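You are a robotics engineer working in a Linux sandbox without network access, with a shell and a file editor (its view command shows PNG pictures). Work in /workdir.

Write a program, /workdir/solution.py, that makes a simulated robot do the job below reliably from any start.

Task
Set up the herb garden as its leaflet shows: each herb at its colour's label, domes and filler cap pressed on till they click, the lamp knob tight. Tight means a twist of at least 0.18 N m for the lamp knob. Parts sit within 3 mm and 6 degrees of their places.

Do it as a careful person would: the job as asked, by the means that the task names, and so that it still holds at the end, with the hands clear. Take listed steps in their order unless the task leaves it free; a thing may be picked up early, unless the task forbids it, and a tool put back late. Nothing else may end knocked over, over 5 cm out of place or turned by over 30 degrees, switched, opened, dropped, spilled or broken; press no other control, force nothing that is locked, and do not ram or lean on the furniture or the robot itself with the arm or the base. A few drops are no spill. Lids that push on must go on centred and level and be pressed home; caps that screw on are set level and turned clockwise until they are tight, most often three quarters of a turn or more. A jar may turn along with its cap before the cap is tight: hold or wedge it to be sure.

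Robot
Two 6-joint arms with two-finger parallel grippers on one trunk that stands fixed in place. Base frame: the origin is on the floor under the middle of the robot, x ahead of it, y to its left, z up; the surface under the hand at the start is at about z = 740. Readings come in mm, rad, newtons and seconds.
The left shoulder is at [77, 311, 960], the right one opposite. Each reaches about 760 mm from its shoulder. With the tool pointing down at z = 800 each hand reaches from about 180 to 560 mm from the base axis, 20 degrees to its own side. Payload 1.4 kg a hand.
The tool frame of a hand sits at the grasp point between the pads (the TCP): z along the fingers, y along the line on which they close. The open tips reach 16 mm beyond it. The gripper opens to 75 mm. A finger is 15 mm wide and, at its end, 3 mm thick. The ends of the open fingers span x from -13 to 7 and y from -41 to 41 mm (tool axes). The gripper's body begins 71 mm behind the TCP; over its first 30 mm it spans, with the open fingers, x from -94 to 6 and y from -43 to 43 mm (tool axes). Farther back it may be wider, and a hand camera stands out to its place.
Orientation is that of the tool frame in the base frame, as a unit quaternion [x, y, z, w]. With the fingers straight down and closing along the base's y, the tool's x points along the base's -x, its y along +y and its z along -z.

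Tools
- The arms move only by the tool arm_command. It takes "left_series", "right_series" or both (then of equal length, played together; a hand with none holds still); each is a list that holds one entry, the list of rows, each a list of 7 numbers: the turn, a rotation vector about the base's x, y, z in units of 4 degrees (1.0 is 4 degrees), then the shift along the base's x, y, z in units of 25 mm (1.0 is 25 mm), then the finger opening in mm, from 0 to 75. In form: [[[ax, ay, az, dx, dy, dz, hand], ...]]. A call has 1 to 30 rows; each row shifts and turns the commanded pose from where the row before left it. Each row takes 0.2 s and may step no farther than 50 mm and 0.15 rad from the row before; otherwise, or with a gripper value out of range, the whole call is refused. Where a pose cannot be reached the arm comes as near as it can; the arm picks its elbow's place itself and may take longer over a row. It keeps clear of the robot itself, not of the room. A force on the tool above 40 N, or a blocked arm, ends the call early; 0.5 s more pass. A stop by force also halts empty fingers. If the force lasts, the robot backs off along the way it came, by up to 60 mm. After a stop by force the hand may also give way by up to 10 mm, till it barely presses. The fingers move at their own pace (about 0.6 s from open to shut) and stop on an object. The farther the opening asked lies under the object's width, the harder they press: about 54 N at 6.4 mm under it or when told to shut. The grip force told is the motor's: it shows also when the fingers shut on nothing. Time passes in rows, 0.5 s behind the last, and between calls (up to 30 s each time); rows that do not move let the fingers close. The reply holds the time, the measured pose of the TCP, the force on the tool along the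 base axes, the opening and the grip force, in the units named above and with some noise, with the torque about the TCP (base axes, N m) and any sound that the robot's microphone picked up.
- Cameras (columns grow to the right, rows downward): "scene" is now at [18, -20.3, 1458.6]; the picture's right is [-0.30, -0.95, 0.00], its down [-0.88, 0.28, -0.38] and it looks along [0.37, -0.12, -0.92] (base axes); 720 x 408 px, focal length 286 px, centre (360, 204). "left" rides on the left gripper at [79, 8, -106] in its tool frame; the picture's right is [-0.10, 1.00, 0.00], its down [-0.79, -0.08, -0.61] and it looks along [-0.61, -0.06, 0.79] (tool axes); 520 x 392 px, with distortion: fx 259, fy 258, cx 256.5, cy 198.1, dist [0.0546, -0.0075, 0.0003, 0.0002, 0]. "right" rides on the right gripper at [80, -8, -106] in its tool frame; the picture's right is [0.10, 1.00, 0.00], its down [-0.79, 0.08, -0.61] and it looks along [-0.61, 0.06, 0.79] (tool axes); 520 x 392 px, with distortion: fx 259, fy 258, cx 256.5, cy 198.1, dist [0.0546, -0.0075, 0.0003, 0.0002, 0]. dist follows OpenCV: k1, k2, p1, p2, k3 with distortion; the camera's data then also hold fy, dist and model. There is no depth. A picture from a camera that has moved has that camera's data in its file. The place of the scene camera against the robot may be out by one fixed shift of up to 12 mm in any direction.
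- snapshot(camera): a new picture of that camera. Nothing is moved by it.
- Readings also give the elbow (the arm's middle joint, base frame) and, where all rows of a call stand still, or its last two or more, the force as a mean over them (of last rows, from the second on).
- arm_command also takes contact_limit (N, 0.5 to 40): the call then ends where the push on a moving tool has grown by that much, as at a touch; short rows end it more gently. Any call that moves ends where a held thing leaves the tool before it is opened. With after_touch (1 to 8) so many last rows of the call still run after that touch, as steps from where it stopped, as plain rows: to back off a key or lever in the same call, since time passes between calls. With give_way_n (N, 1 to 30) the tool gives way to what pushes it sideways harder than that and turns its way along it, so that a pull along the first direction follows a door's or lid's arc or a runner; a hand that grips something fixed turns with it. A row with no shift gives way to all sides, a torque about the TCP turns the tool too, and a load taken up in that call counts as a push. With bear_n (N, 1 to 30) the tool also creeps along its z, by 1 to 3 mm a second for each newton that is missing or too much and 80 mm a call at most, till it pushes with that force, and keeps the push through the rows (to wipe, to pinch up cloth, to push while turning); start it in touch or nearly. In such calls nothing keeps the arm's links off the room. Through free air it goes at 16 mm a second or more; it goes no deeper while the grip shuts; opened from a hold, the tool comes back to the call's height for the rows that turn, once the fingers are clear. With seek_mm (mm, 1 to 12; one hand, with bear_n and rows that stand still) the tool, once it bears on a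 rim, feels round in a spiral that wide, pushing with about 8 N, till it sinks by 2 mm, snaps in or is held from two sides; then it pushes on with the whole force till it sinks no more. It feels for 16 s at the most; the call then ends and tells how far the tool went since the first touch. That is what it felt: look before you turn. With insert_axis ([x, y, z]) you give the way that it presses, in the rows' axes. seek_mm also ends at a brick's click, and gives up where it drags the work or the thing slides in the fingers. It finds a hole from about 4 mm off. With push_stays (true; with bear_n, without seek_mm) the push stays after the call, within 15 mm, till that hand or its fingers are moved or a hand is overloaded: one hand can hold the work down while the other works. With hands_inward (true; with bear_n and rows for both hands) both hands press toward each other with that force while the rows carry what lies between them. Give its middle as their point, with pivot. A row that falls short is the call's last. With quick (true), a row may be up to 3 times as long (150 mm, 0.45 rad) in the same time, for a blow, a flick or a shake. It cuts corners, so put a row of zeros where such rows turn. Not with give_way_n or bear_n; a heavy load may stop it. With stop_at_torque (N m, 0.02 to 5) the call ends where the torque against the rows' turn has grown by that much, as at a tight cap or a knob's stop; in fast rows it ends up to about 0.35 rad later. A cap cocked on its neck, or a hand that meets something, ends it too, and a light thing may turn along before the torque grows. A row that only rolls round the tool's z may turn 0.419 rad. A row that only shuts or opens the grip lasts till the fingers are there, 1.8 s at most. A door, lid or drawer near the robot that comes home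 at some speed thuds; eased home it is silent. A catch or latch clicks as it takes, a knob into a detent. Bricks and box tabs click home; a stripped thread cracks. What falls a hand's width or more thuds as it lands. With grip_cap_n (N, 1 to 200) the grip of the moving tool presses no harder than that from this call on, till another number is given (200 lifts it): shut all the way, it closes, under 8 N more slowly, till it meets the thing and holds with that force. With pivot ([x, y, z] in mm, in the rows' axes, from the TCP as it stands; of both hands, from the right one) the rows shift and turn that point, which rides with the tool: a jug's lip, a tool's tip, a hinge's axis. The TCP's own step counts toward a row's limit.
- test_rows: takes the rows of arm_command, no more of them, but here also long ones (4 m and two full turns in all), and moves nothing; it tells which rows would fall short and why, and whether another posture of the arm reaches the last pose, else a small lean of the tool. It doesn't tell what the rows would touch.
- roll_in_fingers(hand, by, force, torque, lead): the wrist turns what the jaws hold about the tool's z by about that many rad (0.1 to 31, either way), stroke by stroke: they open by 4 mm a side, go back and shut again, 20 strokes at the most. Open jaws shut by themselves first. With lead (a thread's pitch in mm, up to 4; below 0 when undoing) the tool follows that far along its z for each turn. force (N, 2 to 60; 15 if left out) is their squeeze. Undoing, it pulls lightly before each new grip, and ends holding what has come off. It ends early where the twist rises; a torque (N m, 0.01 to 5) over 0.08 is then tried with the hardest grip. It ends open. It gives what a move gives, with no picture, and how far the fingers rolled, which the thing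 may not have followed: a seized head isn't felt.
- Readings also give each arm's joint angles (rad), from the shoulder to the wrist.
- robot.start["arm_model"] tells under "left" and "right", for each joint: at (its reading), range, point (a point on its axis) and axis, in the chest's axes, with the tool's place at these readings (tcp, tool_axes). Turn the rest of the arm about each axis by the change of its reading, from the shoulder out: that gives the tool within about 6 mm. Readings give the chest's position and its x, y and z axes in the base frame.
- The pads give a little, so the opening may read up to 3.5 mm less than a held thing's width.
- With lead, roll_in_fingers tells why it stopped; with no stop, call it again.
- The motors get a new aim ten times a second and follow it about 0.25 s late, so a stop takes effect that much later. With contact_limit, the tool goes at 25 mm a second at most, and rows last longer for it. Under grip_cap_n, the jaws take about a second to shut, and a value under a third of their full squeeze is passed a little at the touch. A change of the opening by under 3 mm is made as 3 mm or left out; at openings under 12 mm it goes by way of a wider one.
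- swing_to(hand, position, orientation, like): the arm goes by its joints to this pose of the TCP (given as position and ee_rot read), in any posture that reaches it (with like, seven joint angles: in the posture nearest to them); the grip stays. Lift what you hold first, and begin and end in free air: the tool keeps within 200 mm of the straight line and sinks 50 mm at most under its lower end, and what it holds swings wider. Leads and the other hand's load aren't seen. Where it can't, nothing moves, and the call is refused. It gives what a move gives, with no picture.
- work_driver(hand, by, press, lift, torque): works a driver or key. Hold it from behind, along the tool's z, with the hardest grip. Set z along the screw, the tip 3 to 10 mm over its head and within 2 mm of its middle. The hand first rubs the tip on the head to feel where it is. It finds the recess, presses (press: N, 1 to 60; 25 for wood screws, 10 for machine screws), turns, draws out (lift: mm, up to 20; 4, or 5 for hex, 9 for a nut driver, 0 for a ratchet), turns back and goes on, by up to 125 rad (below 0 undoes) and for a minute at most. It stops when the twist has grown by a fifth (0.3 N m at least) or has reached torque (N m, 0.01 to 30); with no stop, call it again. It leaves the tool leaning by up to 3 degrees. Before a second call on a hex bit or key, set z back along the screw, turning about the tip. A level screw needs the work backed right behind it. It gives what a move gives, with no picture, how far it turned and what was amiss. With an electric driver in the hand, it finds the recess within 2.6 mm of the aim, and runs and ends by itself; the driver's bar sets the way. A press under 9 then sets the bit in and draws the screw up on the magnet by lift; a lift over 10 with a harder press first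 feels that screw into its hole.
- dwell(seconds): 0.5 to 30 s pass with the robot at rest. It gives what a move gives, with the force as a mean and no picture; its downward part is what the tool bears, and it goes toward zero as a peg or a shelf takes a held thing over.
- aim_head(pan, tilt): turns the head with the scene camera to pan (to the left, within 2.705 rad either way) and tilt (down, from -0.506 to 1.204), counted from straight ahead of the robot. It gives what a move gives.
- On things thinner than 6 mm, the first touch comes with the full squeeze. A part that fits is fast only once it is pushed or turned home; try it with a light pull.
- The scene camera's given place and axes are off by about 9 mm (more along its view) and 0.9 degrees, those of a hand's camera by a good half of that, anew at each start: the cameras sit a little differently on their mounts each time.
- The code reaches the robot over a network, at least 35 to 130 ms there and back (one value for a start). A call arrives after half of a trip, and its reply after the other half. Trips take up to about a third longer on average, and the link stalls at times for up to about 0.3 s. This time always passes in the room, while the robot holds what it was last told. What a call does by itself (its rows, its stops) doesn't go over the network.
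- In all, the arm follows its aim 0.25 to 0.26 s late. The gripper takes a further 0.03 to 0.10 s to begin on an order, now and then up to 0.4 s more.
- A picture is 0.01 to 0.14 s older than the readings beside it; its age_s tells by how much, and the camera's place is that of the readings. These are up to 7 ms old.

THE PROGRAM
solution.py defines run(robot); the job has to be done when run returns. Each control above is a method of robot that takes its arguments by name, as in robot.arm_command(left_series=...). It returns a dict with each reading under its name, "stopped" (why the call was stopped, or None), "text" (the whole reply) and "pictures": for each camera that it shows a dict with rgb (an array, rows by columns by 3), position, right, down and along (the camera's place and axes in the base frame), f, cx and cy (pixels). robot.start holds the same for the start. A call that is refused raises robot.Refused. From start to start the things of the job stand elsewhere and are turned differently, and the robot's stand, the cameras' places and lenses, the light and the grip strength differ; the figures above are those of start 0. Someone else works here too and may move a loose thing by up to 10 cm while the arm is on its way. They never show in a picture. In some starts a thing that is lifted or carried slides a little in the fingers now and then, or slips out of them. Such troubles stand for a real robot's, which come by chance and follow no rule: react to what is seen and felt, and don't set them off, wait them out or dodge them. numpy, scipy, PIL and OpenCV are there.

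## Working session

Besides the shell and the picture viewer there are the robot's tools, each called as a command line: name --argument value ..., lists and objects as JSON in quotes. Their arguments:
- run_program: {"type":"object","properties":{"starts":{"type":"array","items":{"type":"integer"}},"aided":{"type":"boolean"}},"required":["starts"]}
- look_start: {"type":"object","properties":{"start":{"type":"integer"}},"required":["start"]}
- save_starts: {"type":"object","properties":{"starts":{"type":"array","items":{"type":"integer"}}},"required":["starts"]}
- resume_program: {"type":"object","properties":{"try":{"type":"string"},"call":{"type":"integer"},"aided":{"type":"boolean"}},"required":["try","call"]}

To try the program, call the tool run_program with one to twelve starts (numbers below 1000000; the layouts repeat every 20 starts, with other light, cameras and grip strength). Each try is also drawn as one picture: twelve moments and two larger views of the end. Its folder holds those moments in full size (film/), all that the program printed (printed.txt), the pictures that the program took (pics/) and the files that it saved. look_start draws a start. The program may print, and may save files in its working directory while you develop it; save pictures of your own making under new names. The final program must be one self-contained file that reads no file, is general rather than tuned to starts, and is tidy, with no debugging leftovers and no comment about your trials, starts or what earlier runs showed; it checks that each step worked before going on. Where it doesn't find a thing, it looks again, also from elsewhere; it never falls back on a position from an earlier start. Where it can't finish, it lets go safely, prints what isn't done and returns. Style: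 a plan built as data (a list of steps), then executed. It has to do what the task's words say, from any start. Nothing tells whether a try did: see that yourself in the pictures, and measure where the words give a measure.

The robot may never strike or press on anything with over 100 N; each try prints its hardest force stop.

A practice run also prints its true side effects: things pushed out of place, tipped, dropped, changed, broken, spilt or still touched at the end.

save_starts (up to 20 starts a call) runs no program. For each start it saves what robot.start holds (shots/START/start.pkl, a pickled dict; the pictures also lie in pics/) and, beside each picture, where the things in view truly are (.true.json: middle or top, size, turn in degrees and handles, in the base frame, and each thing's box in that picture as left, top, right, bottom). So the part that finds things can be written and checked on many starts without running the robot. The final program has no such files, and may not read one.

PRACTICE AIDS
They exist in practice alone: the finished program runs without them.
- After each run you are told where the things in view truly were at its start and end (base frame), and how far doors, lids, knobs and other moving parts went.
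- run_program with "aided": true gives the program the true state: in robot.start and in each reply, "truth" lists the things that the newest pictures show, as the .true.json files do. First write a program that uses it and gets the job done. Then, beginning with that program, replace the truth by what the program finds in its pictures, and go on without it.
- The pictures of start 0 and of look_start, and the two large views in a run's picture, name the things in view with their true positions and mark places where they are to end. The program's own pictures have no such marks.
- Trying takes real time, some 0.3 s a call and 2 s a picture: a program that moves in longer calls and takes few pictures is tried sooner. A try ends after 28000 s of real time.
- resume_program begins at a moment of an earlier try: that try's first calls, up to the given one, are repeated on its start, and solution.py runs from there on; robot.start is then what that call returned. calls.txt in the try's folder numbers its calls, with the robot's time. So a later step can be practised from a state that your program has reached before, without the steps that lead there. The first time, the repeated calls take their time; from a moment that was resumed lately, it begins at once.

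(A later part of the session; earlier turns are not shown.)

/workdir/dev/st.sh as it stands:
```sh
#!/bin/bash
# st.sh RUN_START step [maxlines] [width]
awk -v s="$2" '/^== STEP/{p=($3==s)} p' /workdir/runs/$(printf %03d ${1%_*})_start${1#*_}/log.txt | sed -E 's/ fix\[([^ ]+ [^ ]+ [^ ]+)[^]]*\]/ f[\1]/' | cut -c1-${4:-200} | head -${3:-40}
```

run_program --starts '[20,21,22,23,24,25,26,27,28,29,30,31]' --aided true

```text
start 20: the program ran to its end; ended at 1479 s after 884 calls; force stops 0; side effects: none; picture: runs/028_start20/film.png
truly, at the start (base frame, mm): water pump middle [510.0, 265.0, 771.0], turned -90.0 degrees; pump filter middle [510.0, 191.0, 766.0], turned -90.0 degrees; grow deck middle [393.0, -40.0, 763.0], turned -90.0 degrees; grow basket middle [434.0, 265.0, 773.0], turned -90.0 degrees; basil plug middle [357.0, 118.0, 777.0], turned -90.0 degrees; grow basket middle [434.0, 191.0, 773.0], turned -90.0 degrees; dill plug middle [417.0, 118.0, 777.0], turned -90.0 degrees; grow basket middle [362.0, 265.0, 773.0], turned -90.0 degrees; thyme plug middle [477.0, 118.0, 777.0], turned -90.0 degrees; grow basket middle [362.0, 191.0, 773.0], turned -90.0 degrees; chive plug middle [537.0, 118.0, 777.0], turned -90.0 degrees; lamp mast middle [617.0, 125.0, 833.0], turned -90.0 degrees; grow lamp middle [570.0, -280.0, 762.0], turned -90.0 degrees; filler cap middle [582.0, 265.0, 759.0], turned -90.0 degrees; grow dome middle [360.0, -215.0, 767.0], turned -90.0 degrees; grow dome middle [360.0, -297.0, 767.0], turned -90.0 degrees
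truly, at the end (base frame, mm): grow deck middle [550.0, -34.0, 814.0], turned -89.0 degrees; grow basket middle [585.0, 19.0, 798.0], turned -104.0 degrees; basil plug middle [585.0, 19.0, 806.0], turned -165.0 degrees; grow basket middle [524.0, 17.0, 798.0], turned 92.0 degrees; dill plug middle [587.0, -86.0, 806.0], turned -122.0 degrees; grow basket middle [525.0, -87.0, 798.0], turned -120.0 degrees; thyme plug middle [524.0, 17.0, 806.0], turned -89.0 degrees; grow basket middle [587.0, -86.0, 798.0], turned -134.0 degrees; chive plug middle [525.0, -87.0, 806.0], turned -44.0 degrees; lamp mast middle [634.0, -33.0, 845.0], turned -89.0 degrees; grow lamp middle [581.0, -33.0, 910.0], turned -90.0 degrees; filler cap middle [506.0, -35.0, 814.0], turned -171.0 degrees; grow dome middle [585.0, 19.0, 833.0], turned -90.0 degrees; grow dome middle [525.0, -87.0, 833.0], turned -6.0 degrees; grow dome middle [587.0, -86.0, 833.0], turned -75.0 degrees; grow dome middle [524.0, 17.0, 833.0], turned -75.0 degrees
basket into the deck: the basket is not where it was
calls 884 clock 1478 real 3490

start 21: the program ran to its end; ended at 1483 s after 880 calls; force stops 0; side effects: none; picture: runs/028_start21/film.png
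truly, at the start (base frame, mm): water pump middle [510.0, 265.0, 771.0], turned -90.0 degrees; pump filter middle [510.0, 191.0, 766.0], turned -90.0 degrees; grow deck middle [393.0, -40.0, 763.0], turned -90.0 degrees; grow basket middle [434.0, 265.0, 773.0], turned -90.0 degrees; basil plug middle [357.0, 118.0, 777.0], turned -90.0 degrees; grow basket middle [434.0, 191.0, 773.0], turned -90.0 degrees; dill plug middle [417.0, 118.0, 777.0], turned -90.0 degrees; grow basket middle [362.0, 265.0, 773.0], turned -90.0 degrees; thyme plug middle [477.0, 118.0, 777.0], turned -90.0 degrees; grow basket middle [362.0, 191.0, 773.0], turned -90.0 degrees; chive plug middle [537.0, 118.0, 777.0], turned -90.0 degrees; lamp mast middle [617.0, 125.0, 833.0], turned -90.0 degrees; grow lamp middle [570.0, -280.0, 762.0], turned -90.0 degrees; filler cap middle [582.0, 265.0, 759.0], turned -90.0 degrees; grow dome middle [360.0, -215.0, 767.0], turned -90.0 degrees; grow dome middle [360.0, -297.0, 767.0], turned -90.0 degrees
truly, at the end (base frame, mm): grow deck middle [550.0, -30.0, 814.0], turned -88.0 degrees; grow basket middle [522.0, 20.0, 798.0], turned -105.0 degrees; basil plug middle [584.0, 23.0, 806.0], turned -88.0 degrees; grow basket middle [588.0, -81.0, 798.0], turned -103.0 degrees; dill plug middle [588.0, -81.0, 806.0], turned -100.0 degrees; grow basket middle [526.0, -83.0, 798.0], turned -116.0 degrees; thyme plug middle [522.0, 20.0, 806.0], turned -89.0 degrees; grow basket middle [584.0, 23.0, 798.0], turned -88.0 degrees; chive plug middle [527.0, -83.0, 806.0], turned -65.0 degrees; lamp mast middle [633.0, -27.0, 845.0], turned -88.0 degrees; grow lamp middle [580.0, -29.0, 910.0], turned -88.0 degrees; filler cap middle [506.0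, -32.0, 814.0], turned -103.0 degrees; grow dome middle [584.0, 23.0, 833.0], turned -73.0 degrees; grow dome middle [526.0, -83.0, 833.0], turned -73.0 degrees; grow dome middle [588.0, -81.0, 833.0], turned -73.0 degrees; grow dome middle [522.0, 20.0, 833.0], turned -34.0 degrees
calls 880 clock 1483 real 3738

start 22: the program ran to its end; ended at 252 s after 152 calls; force stops 0; side effects: none; picture: runs/028_start22/film.png
truly, at the start (base frame, mm): water pump middle [510.0, 265.0, 771.0], turned -90.0 degrees; pump filter middle [510.0, 191.0, 766.0], turned -90.0 degrees; grow deck middle [393.0, -40.0, 763.0], turned -90.0 degrees; grow basket middle [434.0, 265.0, 773.0], turned -90.0 degrees; basil plug middle [357.0, 118.0, 777.0], turned -90.0 degrees; grow basket middle [434.0, 191.0, 773.0], turned -90.0 degrees; dill plug middle [417.0, 118.0, 777.0], turned -90.0 degrees; grow basket middle [362.0, 265.0, 773.0], turned -90.0 degrees; thyme plug middle [477.0, 118.0, 777.0], turned -90.0 degrees; grow basket middle [362.0, 191.0, 773.0], turned -90.0 degrees; chive plug middle [537.0, 118.0, 777.0], turned -90.0 degrees; lamp mast middle [617.0, 125.0, 833.0], turned -90.0 degrees; grow lamp middle [570.0, -280.0, 762.0], turned -90.0 degrees; filler cap middle [582.0, 265.0, 759.0], turned -90.0 degrees; grow dome middle [360.0, -215.0, 767.0], turned -90.0 degrees; grow dome middle [360.0, -297.0, 767.0], turned -90.0 degrees
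truly, at the end (base frame, mm): water pump middle [399.0, -12.0, 777.0], turned -89.0 degrees; pump filter middle [400.0, -59.0, 772.0], turned -88.0 degrees; grow deck middle [586.0, -3.0, 763.0], turned -89.0 degrees; grow basket middle [434.0, 265.0, 773.0], turned -90.0 degrees; basil plug middle [357.0, 118.0, 777.0], turned -90.0 degrees; grow basket middle [434.0, 191.0, 773.0], turned -90.0 degrees; dill plug middle [417.0, 118.0, 777.0], turned -90.0 degrees; grow basket middle [362.0, 265.0, 773.0], turned -90.0 degrees; thyme plug middle [477.0, 118.0, 777.0], turned -88.0 degrees; grow basket middle [362.0, 191.0, 773.0], turned -90.0 degrees; chive plug middle [537.0, 118.0, 777.0], turned -90.0 degrees; lamp mast middle [617.0, 125.0, 833.0], turned -90.0 degrees; grow lamp middle [570.0, -280.0, 762.0], turned -90.0 degrees; filler cap middle [582.0, 265.0, 759.0], turned -90.0 degrees; grow dome middle [360.0, -215.0, 767.0], turned -90.0 degrees; grow dome middle [360.0, -297.0, 767.0], turned -90.0 degrees
deck onto the tank: no hand can bring the deck to its place
deck onto the tank: no hand can take the deck where it lies
deck onto the tank: no hand can take the deck where it lies
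deck onto the tank: no hand can take the deck where it lies
deck onto the tank: no hand can take the deck where it lies
deck onto the tank: no hand can take the deck where it lies
GAVE UP at 6 deck onto the tank
calls 152 clock 252 real 525

start 23: the program ran to its end; ended at 1654 s after 1057 calls; force stops 0; side effects: none; picture: runs/028_start23/film.png
truly, at the start (base frame, mm): water pump middle [510.0, 265.0, 771.0], turned -90.0 degrees; pump filter middle [510.0, 191.0, 766.0], turned -90.0 degrees; grow deck middle [393.0, -40.0, 763.0], turned -90.0 degrees; grow basket middle [434.0, 265.0, 773.0], turned -90.0 degrees; basil plug middle [357.0, 118.0, 777.0], turned -90.0 degrees; grow basket middle [434.0, 191.0, 773.0], turned -90.0 degrees; dill plug middle [417.0, 118.0, 777.0], turned -90.0 degrees; grow basket middle [362.0, 265.0, 773.0], turned -90.0 degrees; thyme plug middle [477.0, 118.0, 777.0], turned -90.0 degrees; grow basket middle [362.0, 191.0, 773.0], turned -90.0 degrees; chive plug middle [537.0, 118.0, 777.0], turned -90.0 degrees; lamp mast middle [617.0, 125.0, 833.0], turned -90.0 degrees; grow lamp middle [570.0, -280.0, 762.0], turned -90.0 degrees; filler cap middle [582.0, 265.0, 759.0], turned -90.0 degrees; grow dome middle [360.0, -215.0, 767.0], turned -90.0 degrees; grow dome middle [360.0, -297.0, 767.0], turned -90.0 degrees
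truly, at the end (base frame, mm): grow deck middle [549.0, -33.0, 814.0], turned -89.0 degrees; grow basket middle [522.0, 19.0, 798.0], turned -43.0 degrees; basil plug middle [583.0, 20.0, 806.0], turned -87.0 degrees; grow basket middle [586.0, -84.0, 798.0], turned -105.0 degrees; grow basket middle [524.0, -85.0, 798.0], turned -120.0 degrees; thyme plug middle [522.0, 19.0, 806.0], turned -89.0 degrees; grow basket middle [584.0, 20.0, 798.0], turned -89.0 degrees; chive plug middle [524.0, -85.0, 806.0], turned -45.0 degrees; lamp mast middle [632.0, -30.0, 845.0], turned -89.0 degrees; grow lamp middle [579.0, -31.0, 910.0], turned -89.0 degrees; filler cap middle [505.0, -34.0, 814.0], turned -105.0 degrees; grow dome middle [305.0, 250.0, 760.0], turned 99.0 degrees; grow dome middle [524.0, -85.0, 833.0], turned -74.0 degrees; grow dome middle [522.0, 19.0, 833.0], turned -59.0 degrees; lamp knob middle [631.0, -30.0, 924.0], turned -122.0 degrees; dryer ball middle [597.0, 395.0, 772.0], turned -90.0 degrees
dome pressed on: the dome does not go in
dome pressed on: the dome is not where it was
dome pressed on: the right hand does not get to the tank
dome pressed on: the dome is not where it was
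dome pressed on: the dome is not where it was
GAVE UP at 17 dome pressed on
calls 1057 clock 1654 real 4264

start 24: the program ran to its end; ended at 1589 s after 933 calls; force stops 0; side effects: none; picture: runs/028_start24/film.png
truly, at the start (base frame, mm): water pump middle [510.0, 265.0, 771.0], turned -90.0 degrees; pump filter middle [510.0, 191.0, 766.0], turned -90.0 degrees; grow deck middle [393.0, -40.0, 763.0], turned -90.0 degrees; grow basket middle [434.0, 265.0, 773.0], turned -90.0 degrees; basil plug middle [357.0, 118.0, 777.0], turned -90.0 degrees; grow basket middle [434.0, 191.0, 773.0], turned -90.0 degrees; dill plug middle [417.0, 118.0, 777.0], turned -90.0 degrees; grow basket middle [362.0, 265.0, 773.0], turned -90.0 degrees; thyme plug middle [477.0, 118.0, 777.0], turned -90.0 degrees; grow basket middle [362.0, 191.0, 773.0], turned -90.0 degrees; chive plug middle [537.0, 118.0, 777.0], turned -90.0 degrees; lamp mast middle [617.0, 125.0, 833.0], turned -90.0 degrees; grow lamp middle [570.0, -280.0, 762.0], turned -90.0 degrees; filler cap middle [582.0, 265.0, 759.0], turned -90.0 degrees; grow dome middle [360.0, -215.0, 767.0], turned -90.0 degrees; grow dome middle [360.0, -297.0, 767.0], turned -90.0 degrees
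truly, at the end (base frame, mm): grow deck middle [546.0, -36.0, 814.0], turned -89.0 degrees; grow basket middle [519.0, 16.0, 798.0], turned -102.0 degrees; basil plug middle [581.0, 16.0, 806.0], turned -17.0 degrees; grow basket middle [583.0, -87.0, 798.0], turned 178.0 degrees; dill plug middle [584.0, -87.0, 806.0], turned -104.0 degrees; grow basket middle [521.0, -88.0, 798.0], turned -121.0 degrees; thyme plug middle [519.0, 16.0, 806.0], turned -88.0 degrees; grow basket middle [581.0, 17.0, 798.0], turned -127.0 degrees; chive plug middle [521.0, -88.0, 806.0], turned -46.0 degrees; lamp mast middle [630.0, -34.0, 845.0], turned -89.0 degrees; grow lamp middle [577.0, -35.0, 910.0], turned -89.0 degrees; filler cap middle [502.0, -37.0, 814.0], turned -119.0 degrees; grow dome middle [581.0, 17.0, 833.0], turned -104.0 degrees; grow dome middle [521.0, -88.0, 833.0], turned -82.0 degrees; grow dome middle [583.0, -87.0, 833.0], turned -74.0 degrees; grow dome middle [519.0, 16.0, 833.0], turned -58.0 degrees
calls 933 clock 1589 real 3877

start 25: the program ran to its end; ended at 1165 s after 703 calls; force stops 0; side effects: none; picture: runs/028_start25/film.png
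truly, at the start (base frame, mm): water pump middle [510.0, 265.0, 771.0], turned -90.0 degrees; pump filter middle [510.0, 191.0, 766.0], turned -90.0 degrees; grow deck middle [393.0, -40.0, 763.0], turned -90.0 degrees; grow basket middle [434.0, 265.0, 773.0], turned -90.0 degrees; basil plug middle [357.0, 118.0, 777.0], turned -90.0 degrees; grow basket middle [434.0, 191.0, 773.0], turned -90.0 degrees; dill plug middle [417.0, 118.0, 777.0], turned -90.0 degrees; grow basket middle [362.0, 265.0, 773.0], turned -90.0 degrees; thyme plug middle [477.0, 118.0, 777.0], turned -90.0 degrees; grow basket middle [362.0, 191.0, 773.0], turned -90.0 degrees; chive plug middle [537.0, 118.0, 777.0], turned -90.0 degrees; lamp mast middle [617.0, 125.0, 833.0], turned -90.0 degrees; grow lamp middle [570.0, -280.0, 762.0], turned -90.0 degrees; filler cap middle [582.0, 265.0, 759.0], turned -90.0 degrees; grow dome middle [360.0, -215.0, 767.0], turned -90.0 degrees; grow dome middle [360.0, -297.0, 767.0], turned -90.0 degrees
truly, at the end (base frame, mm): grow deck middle [398.0, -34.0, 814.0], turned -90.0 degrees; grow basket middle [371.0, 17.0, 798.0], turned -87.0 degrees; basil plug middle [434.0, 18.0, 806.0], turned -102.0 degrees; grow basket middle [435.0, -86.0, 798.0], turned -158.0 degrees; dill plug middle [435.0, -86.0, 806.0], turned -106.0 degrees; grow basket middle [373.0, -86.0, 798.0], turned -120.0 degrees; thyme plug middle [371.0, 17.0, 806.0], turned -86.0 degrees; grow basket middle [434.0, 18.0, 798.0], turned -155.0 degrees; chive plug middle [373.0, -86.0, 806.0], turned -159.0 degrees; lamp mast middle [571.0, -16.0, 761.0], turned 5.0 degrees; grow lamp middle [570.0, -280.0, 762.0], turned -90.0 degrees; filler cap middle [354.0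, -35.0, 814.0], turned -103.0 degrees; grow dome middle [434.0, 18.0, 833.0], turned -91.0 degrees; grow dome middle [373.0, -86.0, 833.0], turned -75.0 degrees; grow dome middle [435.0, -86.0, 833.0], turned -74.0 degrees; grow dome middle [371.0, 17.0, 833.0], turned -57.0 degrees
basket into the deck: the basket has slipped out of the fingers
mast into its socket: the left arm does not reach
mast into its socket: the left arm does not reach
mast into its socket: the left arm does not reach
mast into its socket: the left arm does not reach
mast into its socket: the left arm does not reach
GAVE UP at 20 mast into its socket
calls 703 clock 1165 real 2476

start 26: the program ran to its end; ended at 1615 s after 936 calls; force stops 0; side effects: none; picture: runs/028_start26/film.png
truly, at the start (base frame, mm): water pump middle [510.0, 265.0, 771.0], turned -90.0 degrees; pump filter middle [510.0, 191.0, 766.0], turned -90.0 degrees; grow deck middle [393.0, -40.0, 763.0], turned -90.0 degrees; grow basket middle [434.0, 265.0, 773.0], turned -90.0 degrees; basil plug middle [357.0, 118.0, 777.0], turned -90.0 degrees; grow basket middle [434.0, 191.0, 773.0], turned -90.0 degrees; dill plug middle [417.0, 118.0, 777.0], turned -90.0 degrees; grow basket middle [362.0, 265.0, 773.0], turned -90.0 degrees; thyme plug middle [477.0, 118.0, 777.0], turned -90.0 degrees; grow basket middle [362.0, 191.0, 773.0], turned -90.0 degrees; chive plug middle [537.0, 118.0, 777.0], turned -90.0 degrees; lamp mast middle [617.0, 125.0, 833.0], turned -90.0 degrees; grow lamp middle [570.0, -280.0, 762.0], turned -90.0 degrees; filler cap middle [582.0, 265.0, 759.0], turned -90.0 degrees; grow dome middle [360.0, -215.0, 767.0], turned -90.0 degrees; grow dome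 middle [360.0, -297.0, 767.0], turned -90.0 degrees
truly, at the end (base frame, mm): water pump middle [545.0, -14.0, 777.0], turned -89.0 degrees; grow deck middle [545.0, -37.0, 814.0], turned -89.0 degrees; grow basket middle [519.0, 15.0, 798.0], turned -105.0 degrees; basil plug middle [581.0, 15.0, 806.0], turned -88.0 degrees; grow basket middle [581.0, -89.0, 798.0], turned -103.0 degrees; grow basket middle [520.0, -89.0, 798.0], turned -109.0 degrees; thyme plug middle [519.0, 15.0, 806.0], turned -28.0 degrees; grow basket middle [581.0, 15.0, 798.0], turned -94.0 degrees; chive plug middle [520.0, -88.0, 806.0], turned -116.0 degrees; lamp mast middle [629.0, -36.0, 845.0], turned -89.0 degrees; grow lamp middle [576.0, -36.0, 910.0], turned -90.0 degrees; filler cap middle [490.0, 141.0, 761.0], turned -90.0 degrees; grow dome middle [581.0, 15.0, 833.0], turned -91.0 degrees; grow dome middle [520.0, -89.0, 833.0], turned -74.0 degrees; grow dome middle [519.0, 15.0, 833.0], turned -61.0 degrees; lamp knob middle [627.0, -36.0, 924.0], turned -39.0 degrees
filler cap pressed on: the cap is not where it was
filler cap pressed on: the cap is not where it was
filler cap pressed on: the cap is not where it was
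filler cap pressed on: the cap is not where it was
filler cap pressed on: the cap is not where it was
GAVE UP at 7 filler cap pressed on
calls 936 clock 1614 real 3945

start 27: the program ran to its end; ended at 2205 s after 1297 calls; force stops 0; side effects: none; picture: runs/028_start27/film.png
truly, at the start (base frame, mm): water pump middle [510.0, 265.0, 771.0], turned -90.0 degrees; pump filter middle [510.0, 191.0, 766.0], turned -90.0 degrees; grow deck middle [393.0, -40.0, 763.0], turned -90.0 degrees; grow basket middle [434.0, 265.0, 773.0], turned -90.0 degrees; basil plug middle [357.0, 118.0, 777.0], turned -90.0 degrees; grow basket middle [434.0, 191.0, 773.0], turned -90.0 degrees; dill plug middle [417.0, 118.0, 777.0], turned -90.0 degrees; grow basket middle [362.0, 265.0, 773.0], turned -90.0 degrees; thyme plug middle [477.0, 118.0, 777.0], turned -90.0 degrees; grow basket middle [362.0, 191.0, 773.0], turned -90.0 degrees; chive plug middle [537.0, 118.0, 777.0], turned -90.0 degrees; lamp mast middle [617.0, 125.0, 833.0], turned -90.0 degrees; grow lamp middle [570.0, -280.0, 762.0], turned -90.0 degrees; filler cap middle [582.0, 265.0, 759.0], turned -90.0 degrees; grow dome middle [360.0, -215.0, 767.0], turned -90.0 degrees; grow dome middle [360.0, -297.0, 767.0], turned -90.0 degrees
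truly, at the end (base frame, mm): grow deck middle [398.0, -33.0, 814.0], turned -90.0 degrees; grow basket middle [372.0, 19.0, 798.0], turned -53.0 degrees; basil plug middle [434.0, 19.0, 806.0], turned -92.0 degrees; grow basket middle [511.0, 171.0, 766.0], turned -18.0 degrees; dill plug middle [431.0, 83.0, 778.0], turned -104.0 degrees; grow basket middle [373.0, -85.0, 798.0], turned -119.0 degrees; thyme plug middle [372.0, 19.0, 806.0], turned -91.0 degrees; grow basket middle [434.0, 19.0, 798.0], turned -90.0 degrees; chive plug middle [373.0, -85.0, 806.0], turned -44.0 degrees; lamp mast middle [483.0, -33.0, 845.0], turned -89.0 degrees; grow lamp middle [502.0, -148.0, 791.0], turned -100.0 degrees; filler cap middle [354.0, -34.0, 814.0], turned -119.0 degrees; grow dome middle [373.0, -85.0, 833.0], turned -90.0 degrees; grow dome middle [372.0, 19.0, 833.0], turned -60.0 degrees; grow dome middle [434.0, 19.0, 833.0], turned 85.0 degrees; grow dome middle [440.0, -297.0, 767.0], turned -90.0 degrees
basket into the deck: the basket is not where it was
basket into the deck: the left arm does not reach
basket into the deck: the left arm does not reach
basket into the deck: the left arm does not reach
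basket into the deck: the left arm does not reach
basket into the deck: the left arm does not reach
GAVE UP at 8 basket into the deck
herb at its label: no hand can take the dill where it lies
herb at its label: no hand can take the dill where it lies
herb at its label: no hand can take the dill where it lies
herb at its label: no hand can take the dill where it lies
herb at its label: no hand can take the dill where it lies
GAVE UP at 12 herb at its label
dome pressed on: the dome does not click
dome pressed on: the dome does not click
dome pressed on: the dome does not click
dome pressed on: the dome does not click
dome pressed on: the dome does not click
dome pressed on: the dome does not click
GAVE UP at 16 dome pressed on
lamp onto the mast: the lamp is not to be found
lamp onto the mast: the lamp is not to be found
lamp onto the mast: the lamp is not to be found
lamp onto the mast: the lamp is not to be found
lamp onto the mast: the lamp is not to be found
GAVE UP at 21 lamp onto the mast
calls 1297 clock 2205 real 4703

start 28: the program ran to its end; ended at 2588 s after 1493 calls; force stops 0; side effects: none; picture: runs/028_start28/film.png
truly, at the start (base frame, mm): water pump middle [510.0, 265.0, 771.0], turned -90.0 degrees; pump filter middle [510.0, 191.0, 766.0], turned -90.0 degrees; grow deck middle [393.0, -40.0, 763.0], turned -90.0 degrees; grow basket middle [434.0, 265.0, 773.0], turned -90.0 degrees; basil plug middle [357.0, 118.0, 777.0], turned -90.0 degrees; grow basket middle [434.0, 191.0, 773.0], turned -90.0 degrees; dill plug middle [417.0, 118.0, 777.0], turned -90.0 degrees; grow basket middle [362.0, 265.0, 773.0], turned -90.0 degrees; thyme plug middle [477.0, 118.0, 777.0], turned -90.0 degrees; grow basket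 middle [362.0, 191.0, 773.0], turned -90.0 degrees; chive plug middle [537.0, 118.0, 777.0], turned -90.0 degrees; lamp mast middle [617.0, 125.0, 833.0], turned -90.0 degrees; grow lamp middle [570.0, -280.0, 762.0], turned -90.0 degrees; filler cap middle [582.0, 265.0, 759.0], turned -90.0 degrees; grow dome middle [360.0, -215.0, 767.0], turned -90.0 degrees; grow dome middle [360.0, -297.0, 767.0], turned -90.0 degrees
truly, at the end (base frame, mm): grow deck middle [547.0, -37.0, 814.0], turned -88.0 degrees; grow basket middle [519.0, 14.0, 798.0], turned -99.0 degrees; basil plug middle [581.0, 16.0, 806.0], turned -164.0 degrees; grow basket middle [494.0, 78.0, 766.0], turned 4.0 degrees; grow basket middle [523.0, -90.0, 798.0], turned -118.0 degrees; thyme plug middle [518.0, 14.0, 806.0], turned -89.0 degrees; grow basket middle [581.0, 17.0, 798.0], turned -88.0 degrees; chive plug middle [524.0, -90.0, 806.0], turned -42.0 degrees; lamp mast middle [631.0, -33.0, 845.0], turned -88.0 degrees; grow lamp middle [578.0, -34.0, 910.0], turned -88.0 degrees; filler cap middle [503.0, -38.0, 814.0], turned -119.0 degrees; grow dome middle [523.0, -90.0, 833.0], turned -45.0 degrees; grow dome middle [519.0, 14.0, 833.0], turned -73.0 degrees; grow dome middle [581.0, 17.0, 833.0], turned -80.0 degrees; grow dome middle [442.0, -299.0, 767.0], turned -89.0 degrees; lamp knob middle [630.0, -33.0, 924.0], turned 71.0 degrees
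basket into the deck: no hand can take the basket where it lies
basket into the deck: no hand can take the basket where it lies
basket into the deck: no hand can take the basket where it lies
basket into the deck: no hand can take the basket where it lies
basket into the deck: no hand can take the basket where it lies
GAVE UP at 8 basket into the deck
herb at its label: the dill is not where it was
herb at its label: the dill is not where it was
herb at its label: the dill is not in its place
herb at its label: the dill is not to be found
herb at its label: the dill is not to be found
herb at its label: the dill is not to be found
GAVE UP at 12 herb at its label
dome pressed on: the dome does not click
dome pressed on: the dome does not click
dome pressed on: the dome does not click
dome pressed on: the dome does not click
dome pressed on: the dome does not click
dome pressed on: the dome does not click
GAVE UP at 16 dome pressed on
knob onto its screw: the knob is not in its place
knob onto its screw: the knob is not in its place
knob tight: the right arm does not reach
calls 1493 clock 2588 real 5575

start 29: the program ran to its end; ended at 660 s after 246 calls; force stops 0; side effects: none; picture: runs/028_start29/film.png
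truly, at the start (base frame, mm): water pump middle [510.0, 265.0, 771.0], turned -90.0 degrees; pump filter middle [510.0, 191.0, 766.0], turned -90.0 degrees; grow deck middle [393.0, -40.0, 763.0], turned -90.0 degrees; grow basket middle [434.0, 265.0, 773.0], turned -90.0 degrees; basil plug middle [357.0, 118.0, 777.0], turned -90.0 degrees; grow basket middle [434.0, 191.0, 773.0], turned -90.0 degrees; dill plug middle [417.0, 118.0, 777.0], turned -90.0 degrees; grow basket middle [362.0, 265.0, 773.0], turned -90.0 degrees; thyme plug middle [477.0, 118.0, 777.0], turned -90.0 degrees; grow basket middle [362.0, 191.0, 773.0], turned -90.0 degrees; chive plug middle [537.0, 118.0, 777.0], turned -90.0 degrees; lamp mast middle [617.0, 125.0, 833.0], turned -90.0 degrees; grow lamp middle [570.0, -280.0, 762.0], turned -90.0 degrees; filler cap middle [582.0, 265.0, 759.0], turned -90.0 degrees; grow dome middle [360.0, -215.0, 767.0], turned -90.0 degrees; grow dome middle [360.0, -297.0, 767.0], turned -90.0 degrees
truly, at the end (base frame, mm): water pump middle [510.0, 265.0, 771.0], turned -90.0 degrees; pump filter middle [510.0, 191.0, 766.0], turned -90.0 degrees; grow deck middle [393.0, -150.0, 779.0], turned -89.0 degrees; grow basket middle [434.0, 265.0, 773.0], turned -90.0 degrees; basil plug middle [357.0, 118.0, 777.0], turned -90.0 degrees; grow basket middle [434.0, 191.0, 773.0], turned -90.0 degrees; dill plug middle [417.0, 118.0, 777.0], turned -90.0 degrees; grow basket middle [362.0, 265.0, 773.0], turned -90.0 degrees; thyme plug middle [477.0, 118.0, 777.0], turned -90.0 degrees; grow basket middle [362.0, 191.0, 773.0], turned -90.0 degrees; chive plug middle [537.0, 118.0, 777.0], turned -90.0 degrees; lamp mast middle [617.0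, 125.0, 833.0], turned -90.0 degrees; grow lamp middle [570.0, -280.0, 762.0], turned -90.0 degrees; filler cap middle [582.0, 265.0, 759.0], turned -90.0 degrees; grow dome middle [360.0, -215.0, 767.0], turned -90.0 degrees; grow dome middle [360.0, -297.0, 767.0], turned -90.0 degrees
lift the deck aside: the deck is not to be found
lift the deck aside: the deck is not to be found
lift the deck aside: the deck is not to be found
lift the deck aside: the deck is not to be found
lift the deck aside: the deck is not to be found
GAVE UP at 1 lift the deck aside
calls 246 clock 660 real 938

start 30: the program ran to its end; ended at 2849 s after 1352 calls; force stops 0; side effects: hg plug on the floor; picture: runs/028_start30/film.png
truly, at the start (base frame, mm): water pump middle [510.0, 265.0, 771.0], turned -90.0 degrees; pump filter middle [510.0, 191.0, 766.0], turned -90.0 degrees; grow deck middle [393.0, -40.0, 763.0], turned -90.0 degrees; grow basket middle [434.0, 265.0, 773.0], turned -90.0 degrees; basil plug middle [357.0, 118.0, 777.0], turned -90.0 degrees; grow basket middle [434.0, 191.0, 773.0], turned -90.0 degrees; dill plug middle [417.0, 118.0, 777.0], turned -90.0 degrees; grow basket middle [362.0, 265.0, 773.0], turned -90.0 degrees; thyme plug middle [477.0, 118.0, 777.0], turned -90.0 degrees; grow basket middle [362.0, 191.0, 773.0], turned -90.0 degrees; chive plug middle [537.0, 118.0, 777.0], turned -90.0 degrees; lamp mast middle [617.0, 125.0, 833.0], turned -90.0 degrees; grow lamp middle [570.0, -280.0, 762.0], turned -90.0 degrees; filler cap middle [582.0, 265.0, 759.0], turned -90.0 degrees; grow dome middle [360.0, -215.0, 767.0], turned -90.0 degrees; grow dome middle [360.0, -297.0, 767.0], turned -90.0 degrees
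truly, at the end (base frame, mm): grow deck middle [389.0, -51.0, 816.0], turned -89.0 degrees; grow basket middle [362.0, 0.0, 797.0], turned -106.0 degrees; basil plug middle [425.0, 0.0, 800.0], turned -91.0 degrees; grow basket middle [423.0, -104.0, 800.0], turned -74.0 degrees; dill plug middle [357.0, -109.0, 831.0], turned -84.0 degrees; grow basket middle [602.0, -115.0, 766.0], turned -100.0 degrees; grow basket middle [424.0, -1.0, 792.0], turned -104.0 degrees; chive plug middle [375.0, -90.0, 783.0], turned -36.0 degrees; lamp mast middle [618.0, 125.0, 833.0], turned -90.0 degrees; grow lamp middle [570.0, -280.0, 762.0], turned -90.0 degrees; filler cap middle [346.0, -52.0, 819.0], turned -119.0 degrees; grow dome middle [361.0, -217.0, 767.0], turned -88.0 degrees; grow dome middle [361.0, -297.0, 767.0], turned -90.0 degrees; grow dome middle [450.0, -177.0, 767.0], turned -167.0 degrees; grow dome middle [441.0, -297.0, 767.0], turned -90.0 degrees; lamp knob middle [583.0, 195.0, 757.0], turned -90.0 degrees
basket into the deck: the basket is not where it was
basket into the deck: the right arm does not reach
basket into the deck: the right arm does not reach
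basket into the deck: the right arm does not reach
basket into the deck: the right arm does not reach
basket into the deck: the right arm does not reach
GAVE UP at 10 basket into the deck
herb at its label: the chive is not in its place
herb at its label: the chive is not in its place
herb at its label: the chive has slipped out of the fingers
herb at its label: the chive has slipped out of the fingers
herb at its label: the chive is not to be found
herb at its label: the chive is not where it was
GAVE UP at 14 herb at its label
herb at its label: the thyme is not in its place
herb at its label: the thyme is not to be found
herb at its label: the thyme is not to be found
herb at its label: the thyme is not to be found
herb at its label: the thyme is not to be found
GAVE UP at 15 herb at its label
dome pressed on: the right hand does not get to the dome
dome pressed on: the right hand does not get to the dome
dome pressed on: the right hand does not get to the dome
dome pressed on: the dome is not where it was
dome pressed on: the dome is not where it was
GAVE UP at 16 dome pressed on
dome pressed on: the dome has moved
dome pressed on: the dome does not go in
dome pressed on: the dome is not where it was
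dome pressed on: the tank is not where it was
dome pressed on: the tank is not to be found
dome pressed on: the tank is not to be found
GAVE UP at 17 dome pressed on
Traceback (most recent call last):
  File "/workdir/src/i_job.py", line 147, in attempt
    action(bench, *arguments)
    ~~~~~~^^^^^^^^^^^^^^^^^^^
  File "/workdir/src/i_job.py", line 81, in build
    host, rest = bench.one(joint.host), joint.seat if joint.rest is None else joint.rest
                 ~~~~~~~~~^^^^^^^^^^^^
  File "/workdir/src/f_bench.py", line 26, in one
    return self.named(name)[0]
           ~~~~~~~~~~~~~~~~^^^
IndexError: list index out of range
calls 1352 clock 2848 real 5613

start 31: the program ran to its end; ended at 1153 s after 431 calls; force stops 0; side effects: none; picture: runs/028_start31/film.png
truly, at the start (base frame, mm): water pump middle [510.0, 265.0, 771.0], turned -90.0 degrees; pump filter middle [510.0, 191.0, 766.0], turned -90.0 degrees; grow deck middle [393.0, -40.0, 763.0], turned -90.0 degrees; grow basket middle [434.0, 265.0, 773.0], turned -90.0 degrees; basil plug middle [357.0, 118.0, 777.0], turned -90.0 degrees; grow basket middle [434.0, 191.0, 773.0], turned -90.0 degrees; dill plug middle [417.0, 118.0, 777.0], turned -90.0 degrees; grow basket middle [362.0, 265.0, 773.0], turned -90.0 degrees; thyme plug middle [477.0, 118.0, 777.0], turned -90.0 degrees; grow basket middle [362.0, 191.0, 773.0], turned -90.0 degrees; chive plug middle [537.0, 118.0, 777.0], turned -90.0 degrees; lamp mast middle [617.0, 125.0, 833.0], turned -90.0 degrees; grow lamp middle [570.0, -280.0, 762.0], turned -90.0 degrees; filler cap middle [582.0, 265.0, 759.0], turned -90.0 degrees; grow dome middle [360.0, -215.0, 767.0], turned -90.0 degrees; grow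 dome middle [360.0, -297.0, 767.0], turned -90.0 degrees
truly, at the end (base frame, mm): water pump middle [398.0, -12.0, 777.0], turned -89.0 degrees; pump filter middle [399.0, -59.0, 772.0], turned -89.0 degrees; grow deck middle [528.0, -36.0, 794.0], turned -90.0 degrees; grow basket middle [434.0, 265.0, 773.0], turned -90.0 degrees; basil plug middle [357.0, 118.0, 777.0], turned -90.0 degrees; grow basket middle [434.0, 191.0, 773.0], turned -90.0 degrees; dill plug middle [417.0, 118.0, 777.0], turned -90.0 degrees; grow basket middle [362.0, 265.0, 773.0], turned -90.0 degrees; thyme plug middle [477.0, 118.0, 777.0], turned -90.0 degrees; grow basket middle [362.0, 191.0, 773.0], turned -90.0 degrees; chive plug middle [537.0, 118.0, 777.0], turned -90.0 degrees; lamp mast middle [617.0, 125.0, 833.0], turned -90.0 degrees; grow lamp middle [570.0, -280.0, 762.0], turned -90.0 degrees; filler cap middle [582.0, 265.0, 759.0], turned -90.0 degrees; grow dome middle [360.0, -215.0, 767.0], turned -90.0 degrees; grow dome middle [360.0, -297.0, 767.0], turned -90.0 degrees
deck onto the tank: the deck is not to be found
deck onto the tank: the deck is not to be found
deck onto the tank: the deck is not to be found
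deck onto the tank: the deck is not to be found
deck onto the tank: the deck is not to be found
GAVE UP at 6 deck onto the tank
calls 431 clock 1153 real 1583
```

```bash
cd /workdir; for f in runs/028_*/log.txt; do echo "--- ${f:9:7}"; awk '/^== STEP/{s=$3} /^DROPPED/{printf "\n%s %s r%s/%s:",s,$2,$4,$6} /^SOUGHT/{sub(/ true.*/,""); sub(/SOUGHT [a-z]+ /,""); sub(/True at /,""); gsub(/\.[0-9]/,""); if($0!=p) printf " %s",$0; p=$0} /^TURN/{t=$3 $5 "/" $7; if(t!=q) printf " T%s",t; q=t} /GAVE UP/{printf " GAVEUP%s",$5}' $f | cut -c1-190 | grep .; done
```

```text
--- start20
7 cap r13/28: [493 141 757] lean 0 [516 246 764] lean 78
8 basket r7/24: [366 171 770] lean 0 Tl78>3/25>-50
13 basil r6/13: [380 87 775] lean 0
18 dome r9/18: [373 -183 765] lean 0
22 knob r13/27: [527 71 755] lean 0
--- start21
4 filter r7/25: [505 163 766] lean 0
9 basket r12/16: [423 53 836] lean 3
14 chive r8/29: [515 73 777] lean 0
19 dome r10/27: [417 -188 767] lean 0
20 mast r9/16: [530 21 833] lean 0
--- start22
5 pump r12/26: [467 154 770] lean 0 GAVEUP6
--- start23
7 cap r4/29: [567 244 759] lean 0
11 basket r11/20: [380 141 766] lean 78 Tl78>2/45>-30
12 dill r8/19: [424 75 776] lean 0
17 dome r11/23: [407 -234 776] lean 3 [522 -142 777] lean 9 [436 -220 778] lean 87 Tl87>2/50>-35 GAVEUP17
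21 lamp r6/29: [552 -249 762] lean 0
--- start24
4 filter r8/26: [498 169 764] lean 0
8 basket r7/25: [436 169 771] lean 0
13 basil r10/13: [391 112 758] lean 82 Tl82>90/-0>-0 [368 203 759] lean 82 Tr82>2/45>-35
18 dome r8/18: [373 -203 765] lean 0
22 knob r12/26: [534 53 755] lean 179 Tl179>99/45>-35 [351 188 760] lean 92 Tl92>12/45>-35
--- start25
5 pump r9/26: [480 215 770] lean 0 [434 176 772] lean 0
9 basket r5/16: [370 166 772] lean 0
14 chive r13/27: [519 55 760] lean 85 Tl85>89/15>10 [374 217 761] lean 84 Tl84>1/-30>55
19 dome r4/25: [426 -212 766] lean 0
20 mast r6/16: [572 15 761] lean 90 Tl90>0/-25>65 GAVEUP20
--- start26
6 deck r4/17: [566 -35 761] lean 0
7 cap r13/28: [490 141 756] lean 0 [491 142 756] lean 0 [491 141 756] lean 0 [491 142 756] lean 0 GAVEUP7
10 basket r9/29: [363 183 770] lean 0
15 thyme r10/15: [446 78 757] lean 83 Tl83>83/15>15 [370 193 757] lean 84 Tl84>1/-20>65
16 dome r6/15: [444 -179 764] lean 0
22 knob r8/27: [557 147 754] lean 0
--- start27
4 filter r4/25: [502 180 765] lean 0 [424 167 765] lean 78 Tl78>88/10>0 [512 171 765] lean 78 Tl78>3/-20>55 Tl78>3/-25>50 Tl78>3/-20>55 GAVEUP8
11 basket r11/20: [394 148 765] lean 78 Tl78>3/50>-25
12 dill r6/20: [427 85 778] lean 63 GAVEUP12 GAVEUP16
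17 dome r7/21: [449 -180 766] lean 0
21 lamp r14/30: False at [495 -146 916] lean 0 GAVEUP21
--- start28
5 pump r11/26: [514 261 769] lean 0
8 basket r13/24: [475 69 764] lean 79 GAVEUP8 [410 120 775] lean 0 [413 123 775] lean 0 False at [435 -88 804] lean 1 GAVEUP12
13 basil r6/13: [381 83 775] lean 0 GAVEUP16
18 dome r12/15: [445 -302 765] lean 0
22 knob r13/26: [561 67 751] lean 5 [482 -36 917] lean 6 [578 -77 755] lean 0
--- start29
1 deck r9/17: False at [396 -205 817] lean 1 GAVEUP1
--- start30
4 filter r5/25: [504 176 764] lean 0 [345 182 764] lean 78 Tr78>12/15>-50 GAVEUP10 [434 -86 803] lean 2 [371 -87 836] lean 1 [371 -85 836] lean 1 False at [372 -85 812] lean 0 [349 -96 829] 
15 thyme r12/15: [398 86 759] lean 82 Tl82>90/40>0 [473 184 759] lean 82 Tl82>2/45>-35 False at [369 13 808] lean 1 GAVEUP15
16 dome r8/17: [431 -157 765] lean 0 [429 -156 765] lean 0 GAVEUP16 False at [431 -129 765] lean 0 False at [392 -38 776] lean 0 GAVEUP17
--- start31
5 pump r10/26: [481 185 769] lean 0
6 deck r11/18: False at [435 -37 846] lean 0 GAVEUP6
```

```bash
cd /workdir; bash dev/st.sh 28_27 8 60 170 | sed -n '12,36p'; echo; bash dev/st.sh 28_30 10 60 170 | sed -n '12,22p'; echo; bash dev/st.sh 28_25 20 60 170 | sed -n '12,24p'
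```

```text
255 429s take l tcp[434 180 778] y48 t10 f[0.1 -0.3 0.1] w57.6 0.87 | basket 0.79/221 d[0.1 0.2 0.1] E:bas[0.4 -0.1 -0.2]
257 432s take l tcp[435 180 778] y48 t10 f[0 0.4 -0.3] w40.5 0.86 | basket 0.76/197 d[-0.3 0.2 -0.1] E:bas[0 0.2 -0.3]
260 439s put_down l tcp[514 191 793] y79 t-1 f[0.4 -0.4 0.7] w40.5 0.81 | basket 0.72/196 rel[106.7 183.7 34.4] E:bas[-0.1 -0.2 -0.6]
262 441s put_down l tcp[515 192 782] y79 t-1 f[0.4 0.2 0.7] w40.5 0.82 | basket 0.74/196 rel[108.4 184.5 23.7] E:bas[0.6 0.7 -0.4]
264 442s put_down l tcp[515 192 783] y79 t-1 f[0.1 0.2 0] w40.5 0.81 | basket 0.75/196 rel[108.8 184.6 23.8] E:bas[-0.1 -0.2 -0.2]
269 451s glance l tcp[514 174 899] y15 t3 f[0.3 -0.5 0.5] w75.0 0.85
P  glance [512.9 174.6 778.1] [1.33, 1.33, 0.68, 0.57, 0.53]
271 456s glance l tcp[513 170 875] y-46 t3 f[-0.2 -0.3 0.3] w75.0 0.87
P  second 1.18 [507.9 148.2 760.3] 78
SOUGHT basket True at [512.1 171 765.2] lean 78 true [512.3 171.1 765.1]
TURN basket l lean 78>3 tilt -20>55 yaw 79>-15 w41 to [442.7 180.2 748.8]
P basket into the deck: the left arm does not reach
TURN basket l lean 78>3 tilt -20>55 yaw 79>-14 w41 to [437.1 179.5 748.8]
P basket into the deck: the left arm does not reach
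TURN basket l lean 78>3 tilt -25>50 yaw 79>31 w41 to [616.5 261.1 748.8]
P basket into the deck: the left arm does not reach
TURN basket l lean 78>3 tilt -25>50 yaw 79>-1 w41 to [424.9 190.9 748.8]
P basket into the deck: the left arm does not reach
TURN basket l lean 78>3 tilt -20>55 yaw 79>25 w41 to [578.2 257 748.8]
P basket into the deck: the left arm does not reach
P GAVE UP at 8 basket into the deck

274 425s take r tcp[336 160 776] y79 t14 f[-0.5 -0.2 -1.3] w56.6 0.77 | basket 0.49/263 d[0 -0.1 -0.1] E:bas[0.3 1 -0.2]
276 427s take r tcp[336 158 774] y79 t14 f[0.8 -0.7 -0.7] w40.6 0.77 | basket 0.48/230 d[1.7 -0.5 -2] E:bas[0.1 0.9 -0.6]
P basket into the deck: the right arm does not reach
280 439s put_down r tcp[581 -126 794] y37 t14 f[0.6 0.6 0.4] w40.6 0.94 | basket 0.47/226 rel[227.2 -66.3 31.2] E:bas[1.5 -1 -1.1]
282 441s put_down r tcp[581 -128 781] y37 t14 f[0.9 -0.5 0.7] w40.6 0.93 | basket 0.49/224 rel[227.4 -67.4 18.4] E:bas[1.8 -0.1 -0.8]
284 442s put_down r tcp[580 -129 778] y37 t13 f[0.6 -0.2 0.7] w40.6 0.89 | basket 0.50/224 rel[226.1 -68.7 15.2] E:bas[1.5 -0.4 -0.9]
P basket into the deck: the right arm does not reach
P basket into the deck: the right arm does not reach
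P basket into the deck: the right arm does not reach
P basket into the deck: the right arm does not reach
P GAVE UP at 10 basket into the deck

P  second 0.69 [489.7 -28.4 750.7] 3
694 1111s glance l tcp[572 45 895] y1 t22 f[-2.2 0.7 -1.1] w74.6 0.93
P  glance [575.6 43.4 778.9] [0.7, 0.68, 0.65, 0.62, 0.59]
696 1118s glance l tcp[409 43 899] y-66 t-0 f[0.9 -0.2 -0.8] w74.6 0.93
P  glance [409 43.4 778.9] [0.72, 0.52, 0.51, 0.5, 0.49]
699 1132s glance r tcp[574 -115 897] y48 t20 f[-0.3 0.7 0.2] w75.0 0.90
P  glance [575.6 -116.7 778.9] [1.09, 1.09, 1.08, 0.79, 0.68]
702 1146s glance l tcp[572 16 849] y-56 t21 f[-2.2 0.1 -0.5] w74.6 0.80
P  second 1.08 [575.1 -68.4 760.4] 90
SOUGHT mast True at [572.2 15.5 761] lean 90 true [572.6 -16.4 760.9]
TURN mast l lean 90>0 tilt -25>65 yaw 92>-5 w14 to [375.8 236.7 749]
P mast into its socket: the left arm does not reach
TURN mast l lean 90>0 tilt -25>65 yaw 92>-13 w14 to [524.3 74.3 749]
```

```bash
cd /workdir; bash dev/st.sh 28_26 7 60 170 | sed -n '5,16p'; echo; bash dev/st.sh 28_28 22 200 170 | grep -v "glance\|second" | sed -n '5,60p' | awk '!/insert/ || NR%4==0'; bash dev/st.sh 28_28 23 200 170 | grep -B4 -A2 "not reach"
```

```text
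242 351s take l tcp[576 267 774] y-0 t15 f[-0.1 0 -0.3] w41.6 0.83 | cap 0.91/77 d[0 -0.1 0] E:cap[0.5 -0.2 0.3]
244 353s take l tcp[575 268 775] y0 t15 f[0.6 0.1 0.6] w25.0 0.86 | cap 0.96/52 d[-1 0.1 0] E:cap[0.5 -0.1 0.3]
DROPPED cap row 13 of 28 [444.6  87.6 837.9]
P filler cap pressed on: (forced) the cap has slipped
251 367s glance l tcp[445 89 898] y2 t0 f[-0.6 -0.3 -0.4] w74.9 0.89
P  glance [444.6 87.6 776.5] [0.95, 0.83, 0.69, 0.66, 0.62]
253 372s glance l tcp[491 141 842] y-49 t0 f[-0.3 -0.5 0.3] w74.9 0.81
P  second 0.98 [490.3 141.8 746.6] 4
SOUGHT cap True at [490.3 141.8 756.7] lean 0 true [489.1 141.3 758.5]
255 379s take l tcp[488 138 836] y60 t18 f[0.7 1.5 1] w41.9 0.88 | cap 0.00/0 d[0 0 0] E:cap[1.2 0.5 -1.8]
257 381s take l tcp[488 138 836] y60 t18 f[0.1 0 0.1] w41.9 0.87 | cap 0.00/0 d[0 0 0] E:cap[1.2 0.5 -1.8]
P filler cap pressed on: the cap is not where it was

1236 2067s take l tcp[575 192 766] y-0 t27 f[0.2 -0.1 0.4] w25.2 0.92 | knob 0.93/65 d[0 -0.2 0]
  SOUND 1238 heard: thud
DROPPED knob row 13 of 26 [513.4  33.6 905.1]
P knob onto its screw: (forced) the knob has slipped
SOUGHT knob True at [561.8 67.9 751] lean 5 true None
1247 2091s take l tcp[554 71 787] y-15 t40 f[1.7 1.8 0.7] w40.3 0.79 | knob 0.41/90 d[-0.6 -0.3 0]
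1250 2094s take l tcp[552 68 766] y-15 t40 f[0.1 -1.6 0.6] w40.3 0.79 | knob 1.00/5 d[0 0.4 0]
1253 2096s take l tcp[552 68 764] y-15 t40 f[-0.5 -0.5 -0.4] w40.3 0.78 | knob 0.80/5 d[-0.1 0.1 -0]
1256 2098s take l tcp[553 68 764] y-15 t40 f[-0.5 -1.2 0] w40.3 0.74 | knob 0.47/9 d[0.1 0.6 -0]
1258 2100s take l tcp[553 70 764] y-15 t40 f[0.5 1.2 -0.1] w25.0 0.76 | knob 0.51/16 d[-0.1 -0.3 -0]
1263 2110s insert l tcp[475 -35 955] y-15 t37 f[-0.1 0 0.1] w25.0 0.85 | lamp 0.89/340 d[-0.3 0.1 -0] | knob 0.15/70 rel[83.7 0.1 185.6]
1271 2118s fit_in l tcp[474 -34 963] y-15 t38 f[-0.1 -0.2 -0.3] w36.0 0.69 | lamp 0.78/290 d[-0.2 -0.1 -0.1] | knob 0.32/84 rel[83.3 0.1 175.1]
P  placed knob 0.32 84 [0.4 0.3 1.7 0.3 0.2 0.1]
P knob onto its screw: the knob is not in its place
SOUGHT knob True at [482.4 -36.7 917.7] lean 6 true None
1279 2148s take l tcp[478 -27 958] y-75 t35 f[0.1 -0.3 0.6] w40.8 0.78 | knob 0.56/85 d[0.2 0.1 -0]
1283 2152s take l tcp[478 -29 928] y-75 t35 f[-0.4 0 -0.3] w40.8 0.71 | knob 0.62/85 d[0 -0.4 0]
1285 2153s take l tcp[479 -30 930] y-75 t35 f[-0.6 -0.6 -0.5] w40.8 0.71 | knob 0.58/85 d[-0.2 0.2 0]
1287 2156s take l tcp[478 -31 930] y-75 t36 f[0 -0.4 -0.7] w24.7 0.67 | knob 0.51/65 d[-0.3 0.9 -0]
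1293 2166s insert l tcp[475 -35 954] y-16 t39 f[0 0.1 -0.1] w24.7 0.83 | lamp 0.87/361 d[-0.1 0.2 -0.1] | knob 0.46/71 rel[83 -0.4 186.7]
1303 2173s insert l tcp[477 -35 943] y-16 t40 f[0.2 0.6 -0.3] w24.7 0.87 | lamp 0.83/405 d[0.2 -0.1 0] | knob 0.49/72 rel[85.3 -0.1 175.8]
  SOUND 1307 heard: thud
1309 2179s fit_in l tcp[478 -35 967] y-15 t40 f[0 -0.2 -0.6] w35.8 0.71 | lamp 0.93/271 d[0.3 0.2 0.3] | knob 0.30/95 rel[83.2 -0.1 174.6]
P  placed knob 0.3 95 [-0.4 -0.6 1.3 0 0.4 -0.3]
P knob onto its screw: the knob is not in its place
SOUGHT knob True at [578.5 -77.4 755.5] lean 0 true None
1316 2203s take r tcp[577 -81 794] y44 t25 f[0.1 -0.1 -0.7] w40.6 0.72 | knob 0.74/83 d[1.4 -0.1 -0]
1319 2206s take r tcp[575 -82 770] y45 t24 f[0.4 0.3 1] w40.6 0.66 | knob 0.59/87 d[-0.2 -0.6 -0]
1321 2208s take r tcp[574 -82 766] y45 t24 f[-0.3 -0.2 -0.4] w25.2 0.66 | knob 0.55/64 d[0.8 0.9 -0]
1329 2221s insert r tcp[474 -39 950] y15 t26 f[-0.3 0.3 0] w25.2 0.90 | lamp 0.87/365 d[0.1 -0.1 0] | knob 0.88/62 rel[83.4 -0.3 184.1]
1337 2230s fit_in r tcp[475 -39 960] y15 t26 f[0.1 0 0.2] w36.0 0.89 | lamp 0.86/311 d[-0.2 0 -0.2] | knob 0.86/80 rel[83.4 -0.3 173.4]
P  placed knob 0.86 80 [0.1 -0.1 -0.3 -0.5 1.1 0.2]
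1439 2487s screw r tcp[483 -47 932] y102 t31 f[0.5 -0.8 -0.3] w42.2 0.74 | lamp 0.76/341 d[-0.4 0.7 -0.4]
1442 2489s screw r tcp[485 -44 933] y102 t31 f[-0.1 -0.7 -0.4] w42.2 0.74 | lamp 0.76/349 d[-0.1 0 -0]
P  stroke 15 0 102 -36 [-3.7 -2.7 -0.4] [10 1 4] 25.0 knob [85.1 0.4 18.8] lamp [0.1 -3 0.4]
1449 2506s screw r tcp[485 -42 934] y102 t31 f[-0.2 0.3 -0.2] w42.0 0.71 | lamp 0.73/351 d[-0.6 2.2 -0.6]
P knob tight: the right arm does not reach
1454 2514s screw r tcp[484 -41 963] y90 t32 f[0.5 -0.1 -0.6] w42.0 0.74 | lamp 0.80/349 d[0.2 -0.3 0.5]
1457 2517s screw r tcp[484 -40 938] y90 t30 f[0.5 -0.2 0.1] w42.0 0.68 | lamp 0.70/374 d[0.3 -0.2 0.2]
```

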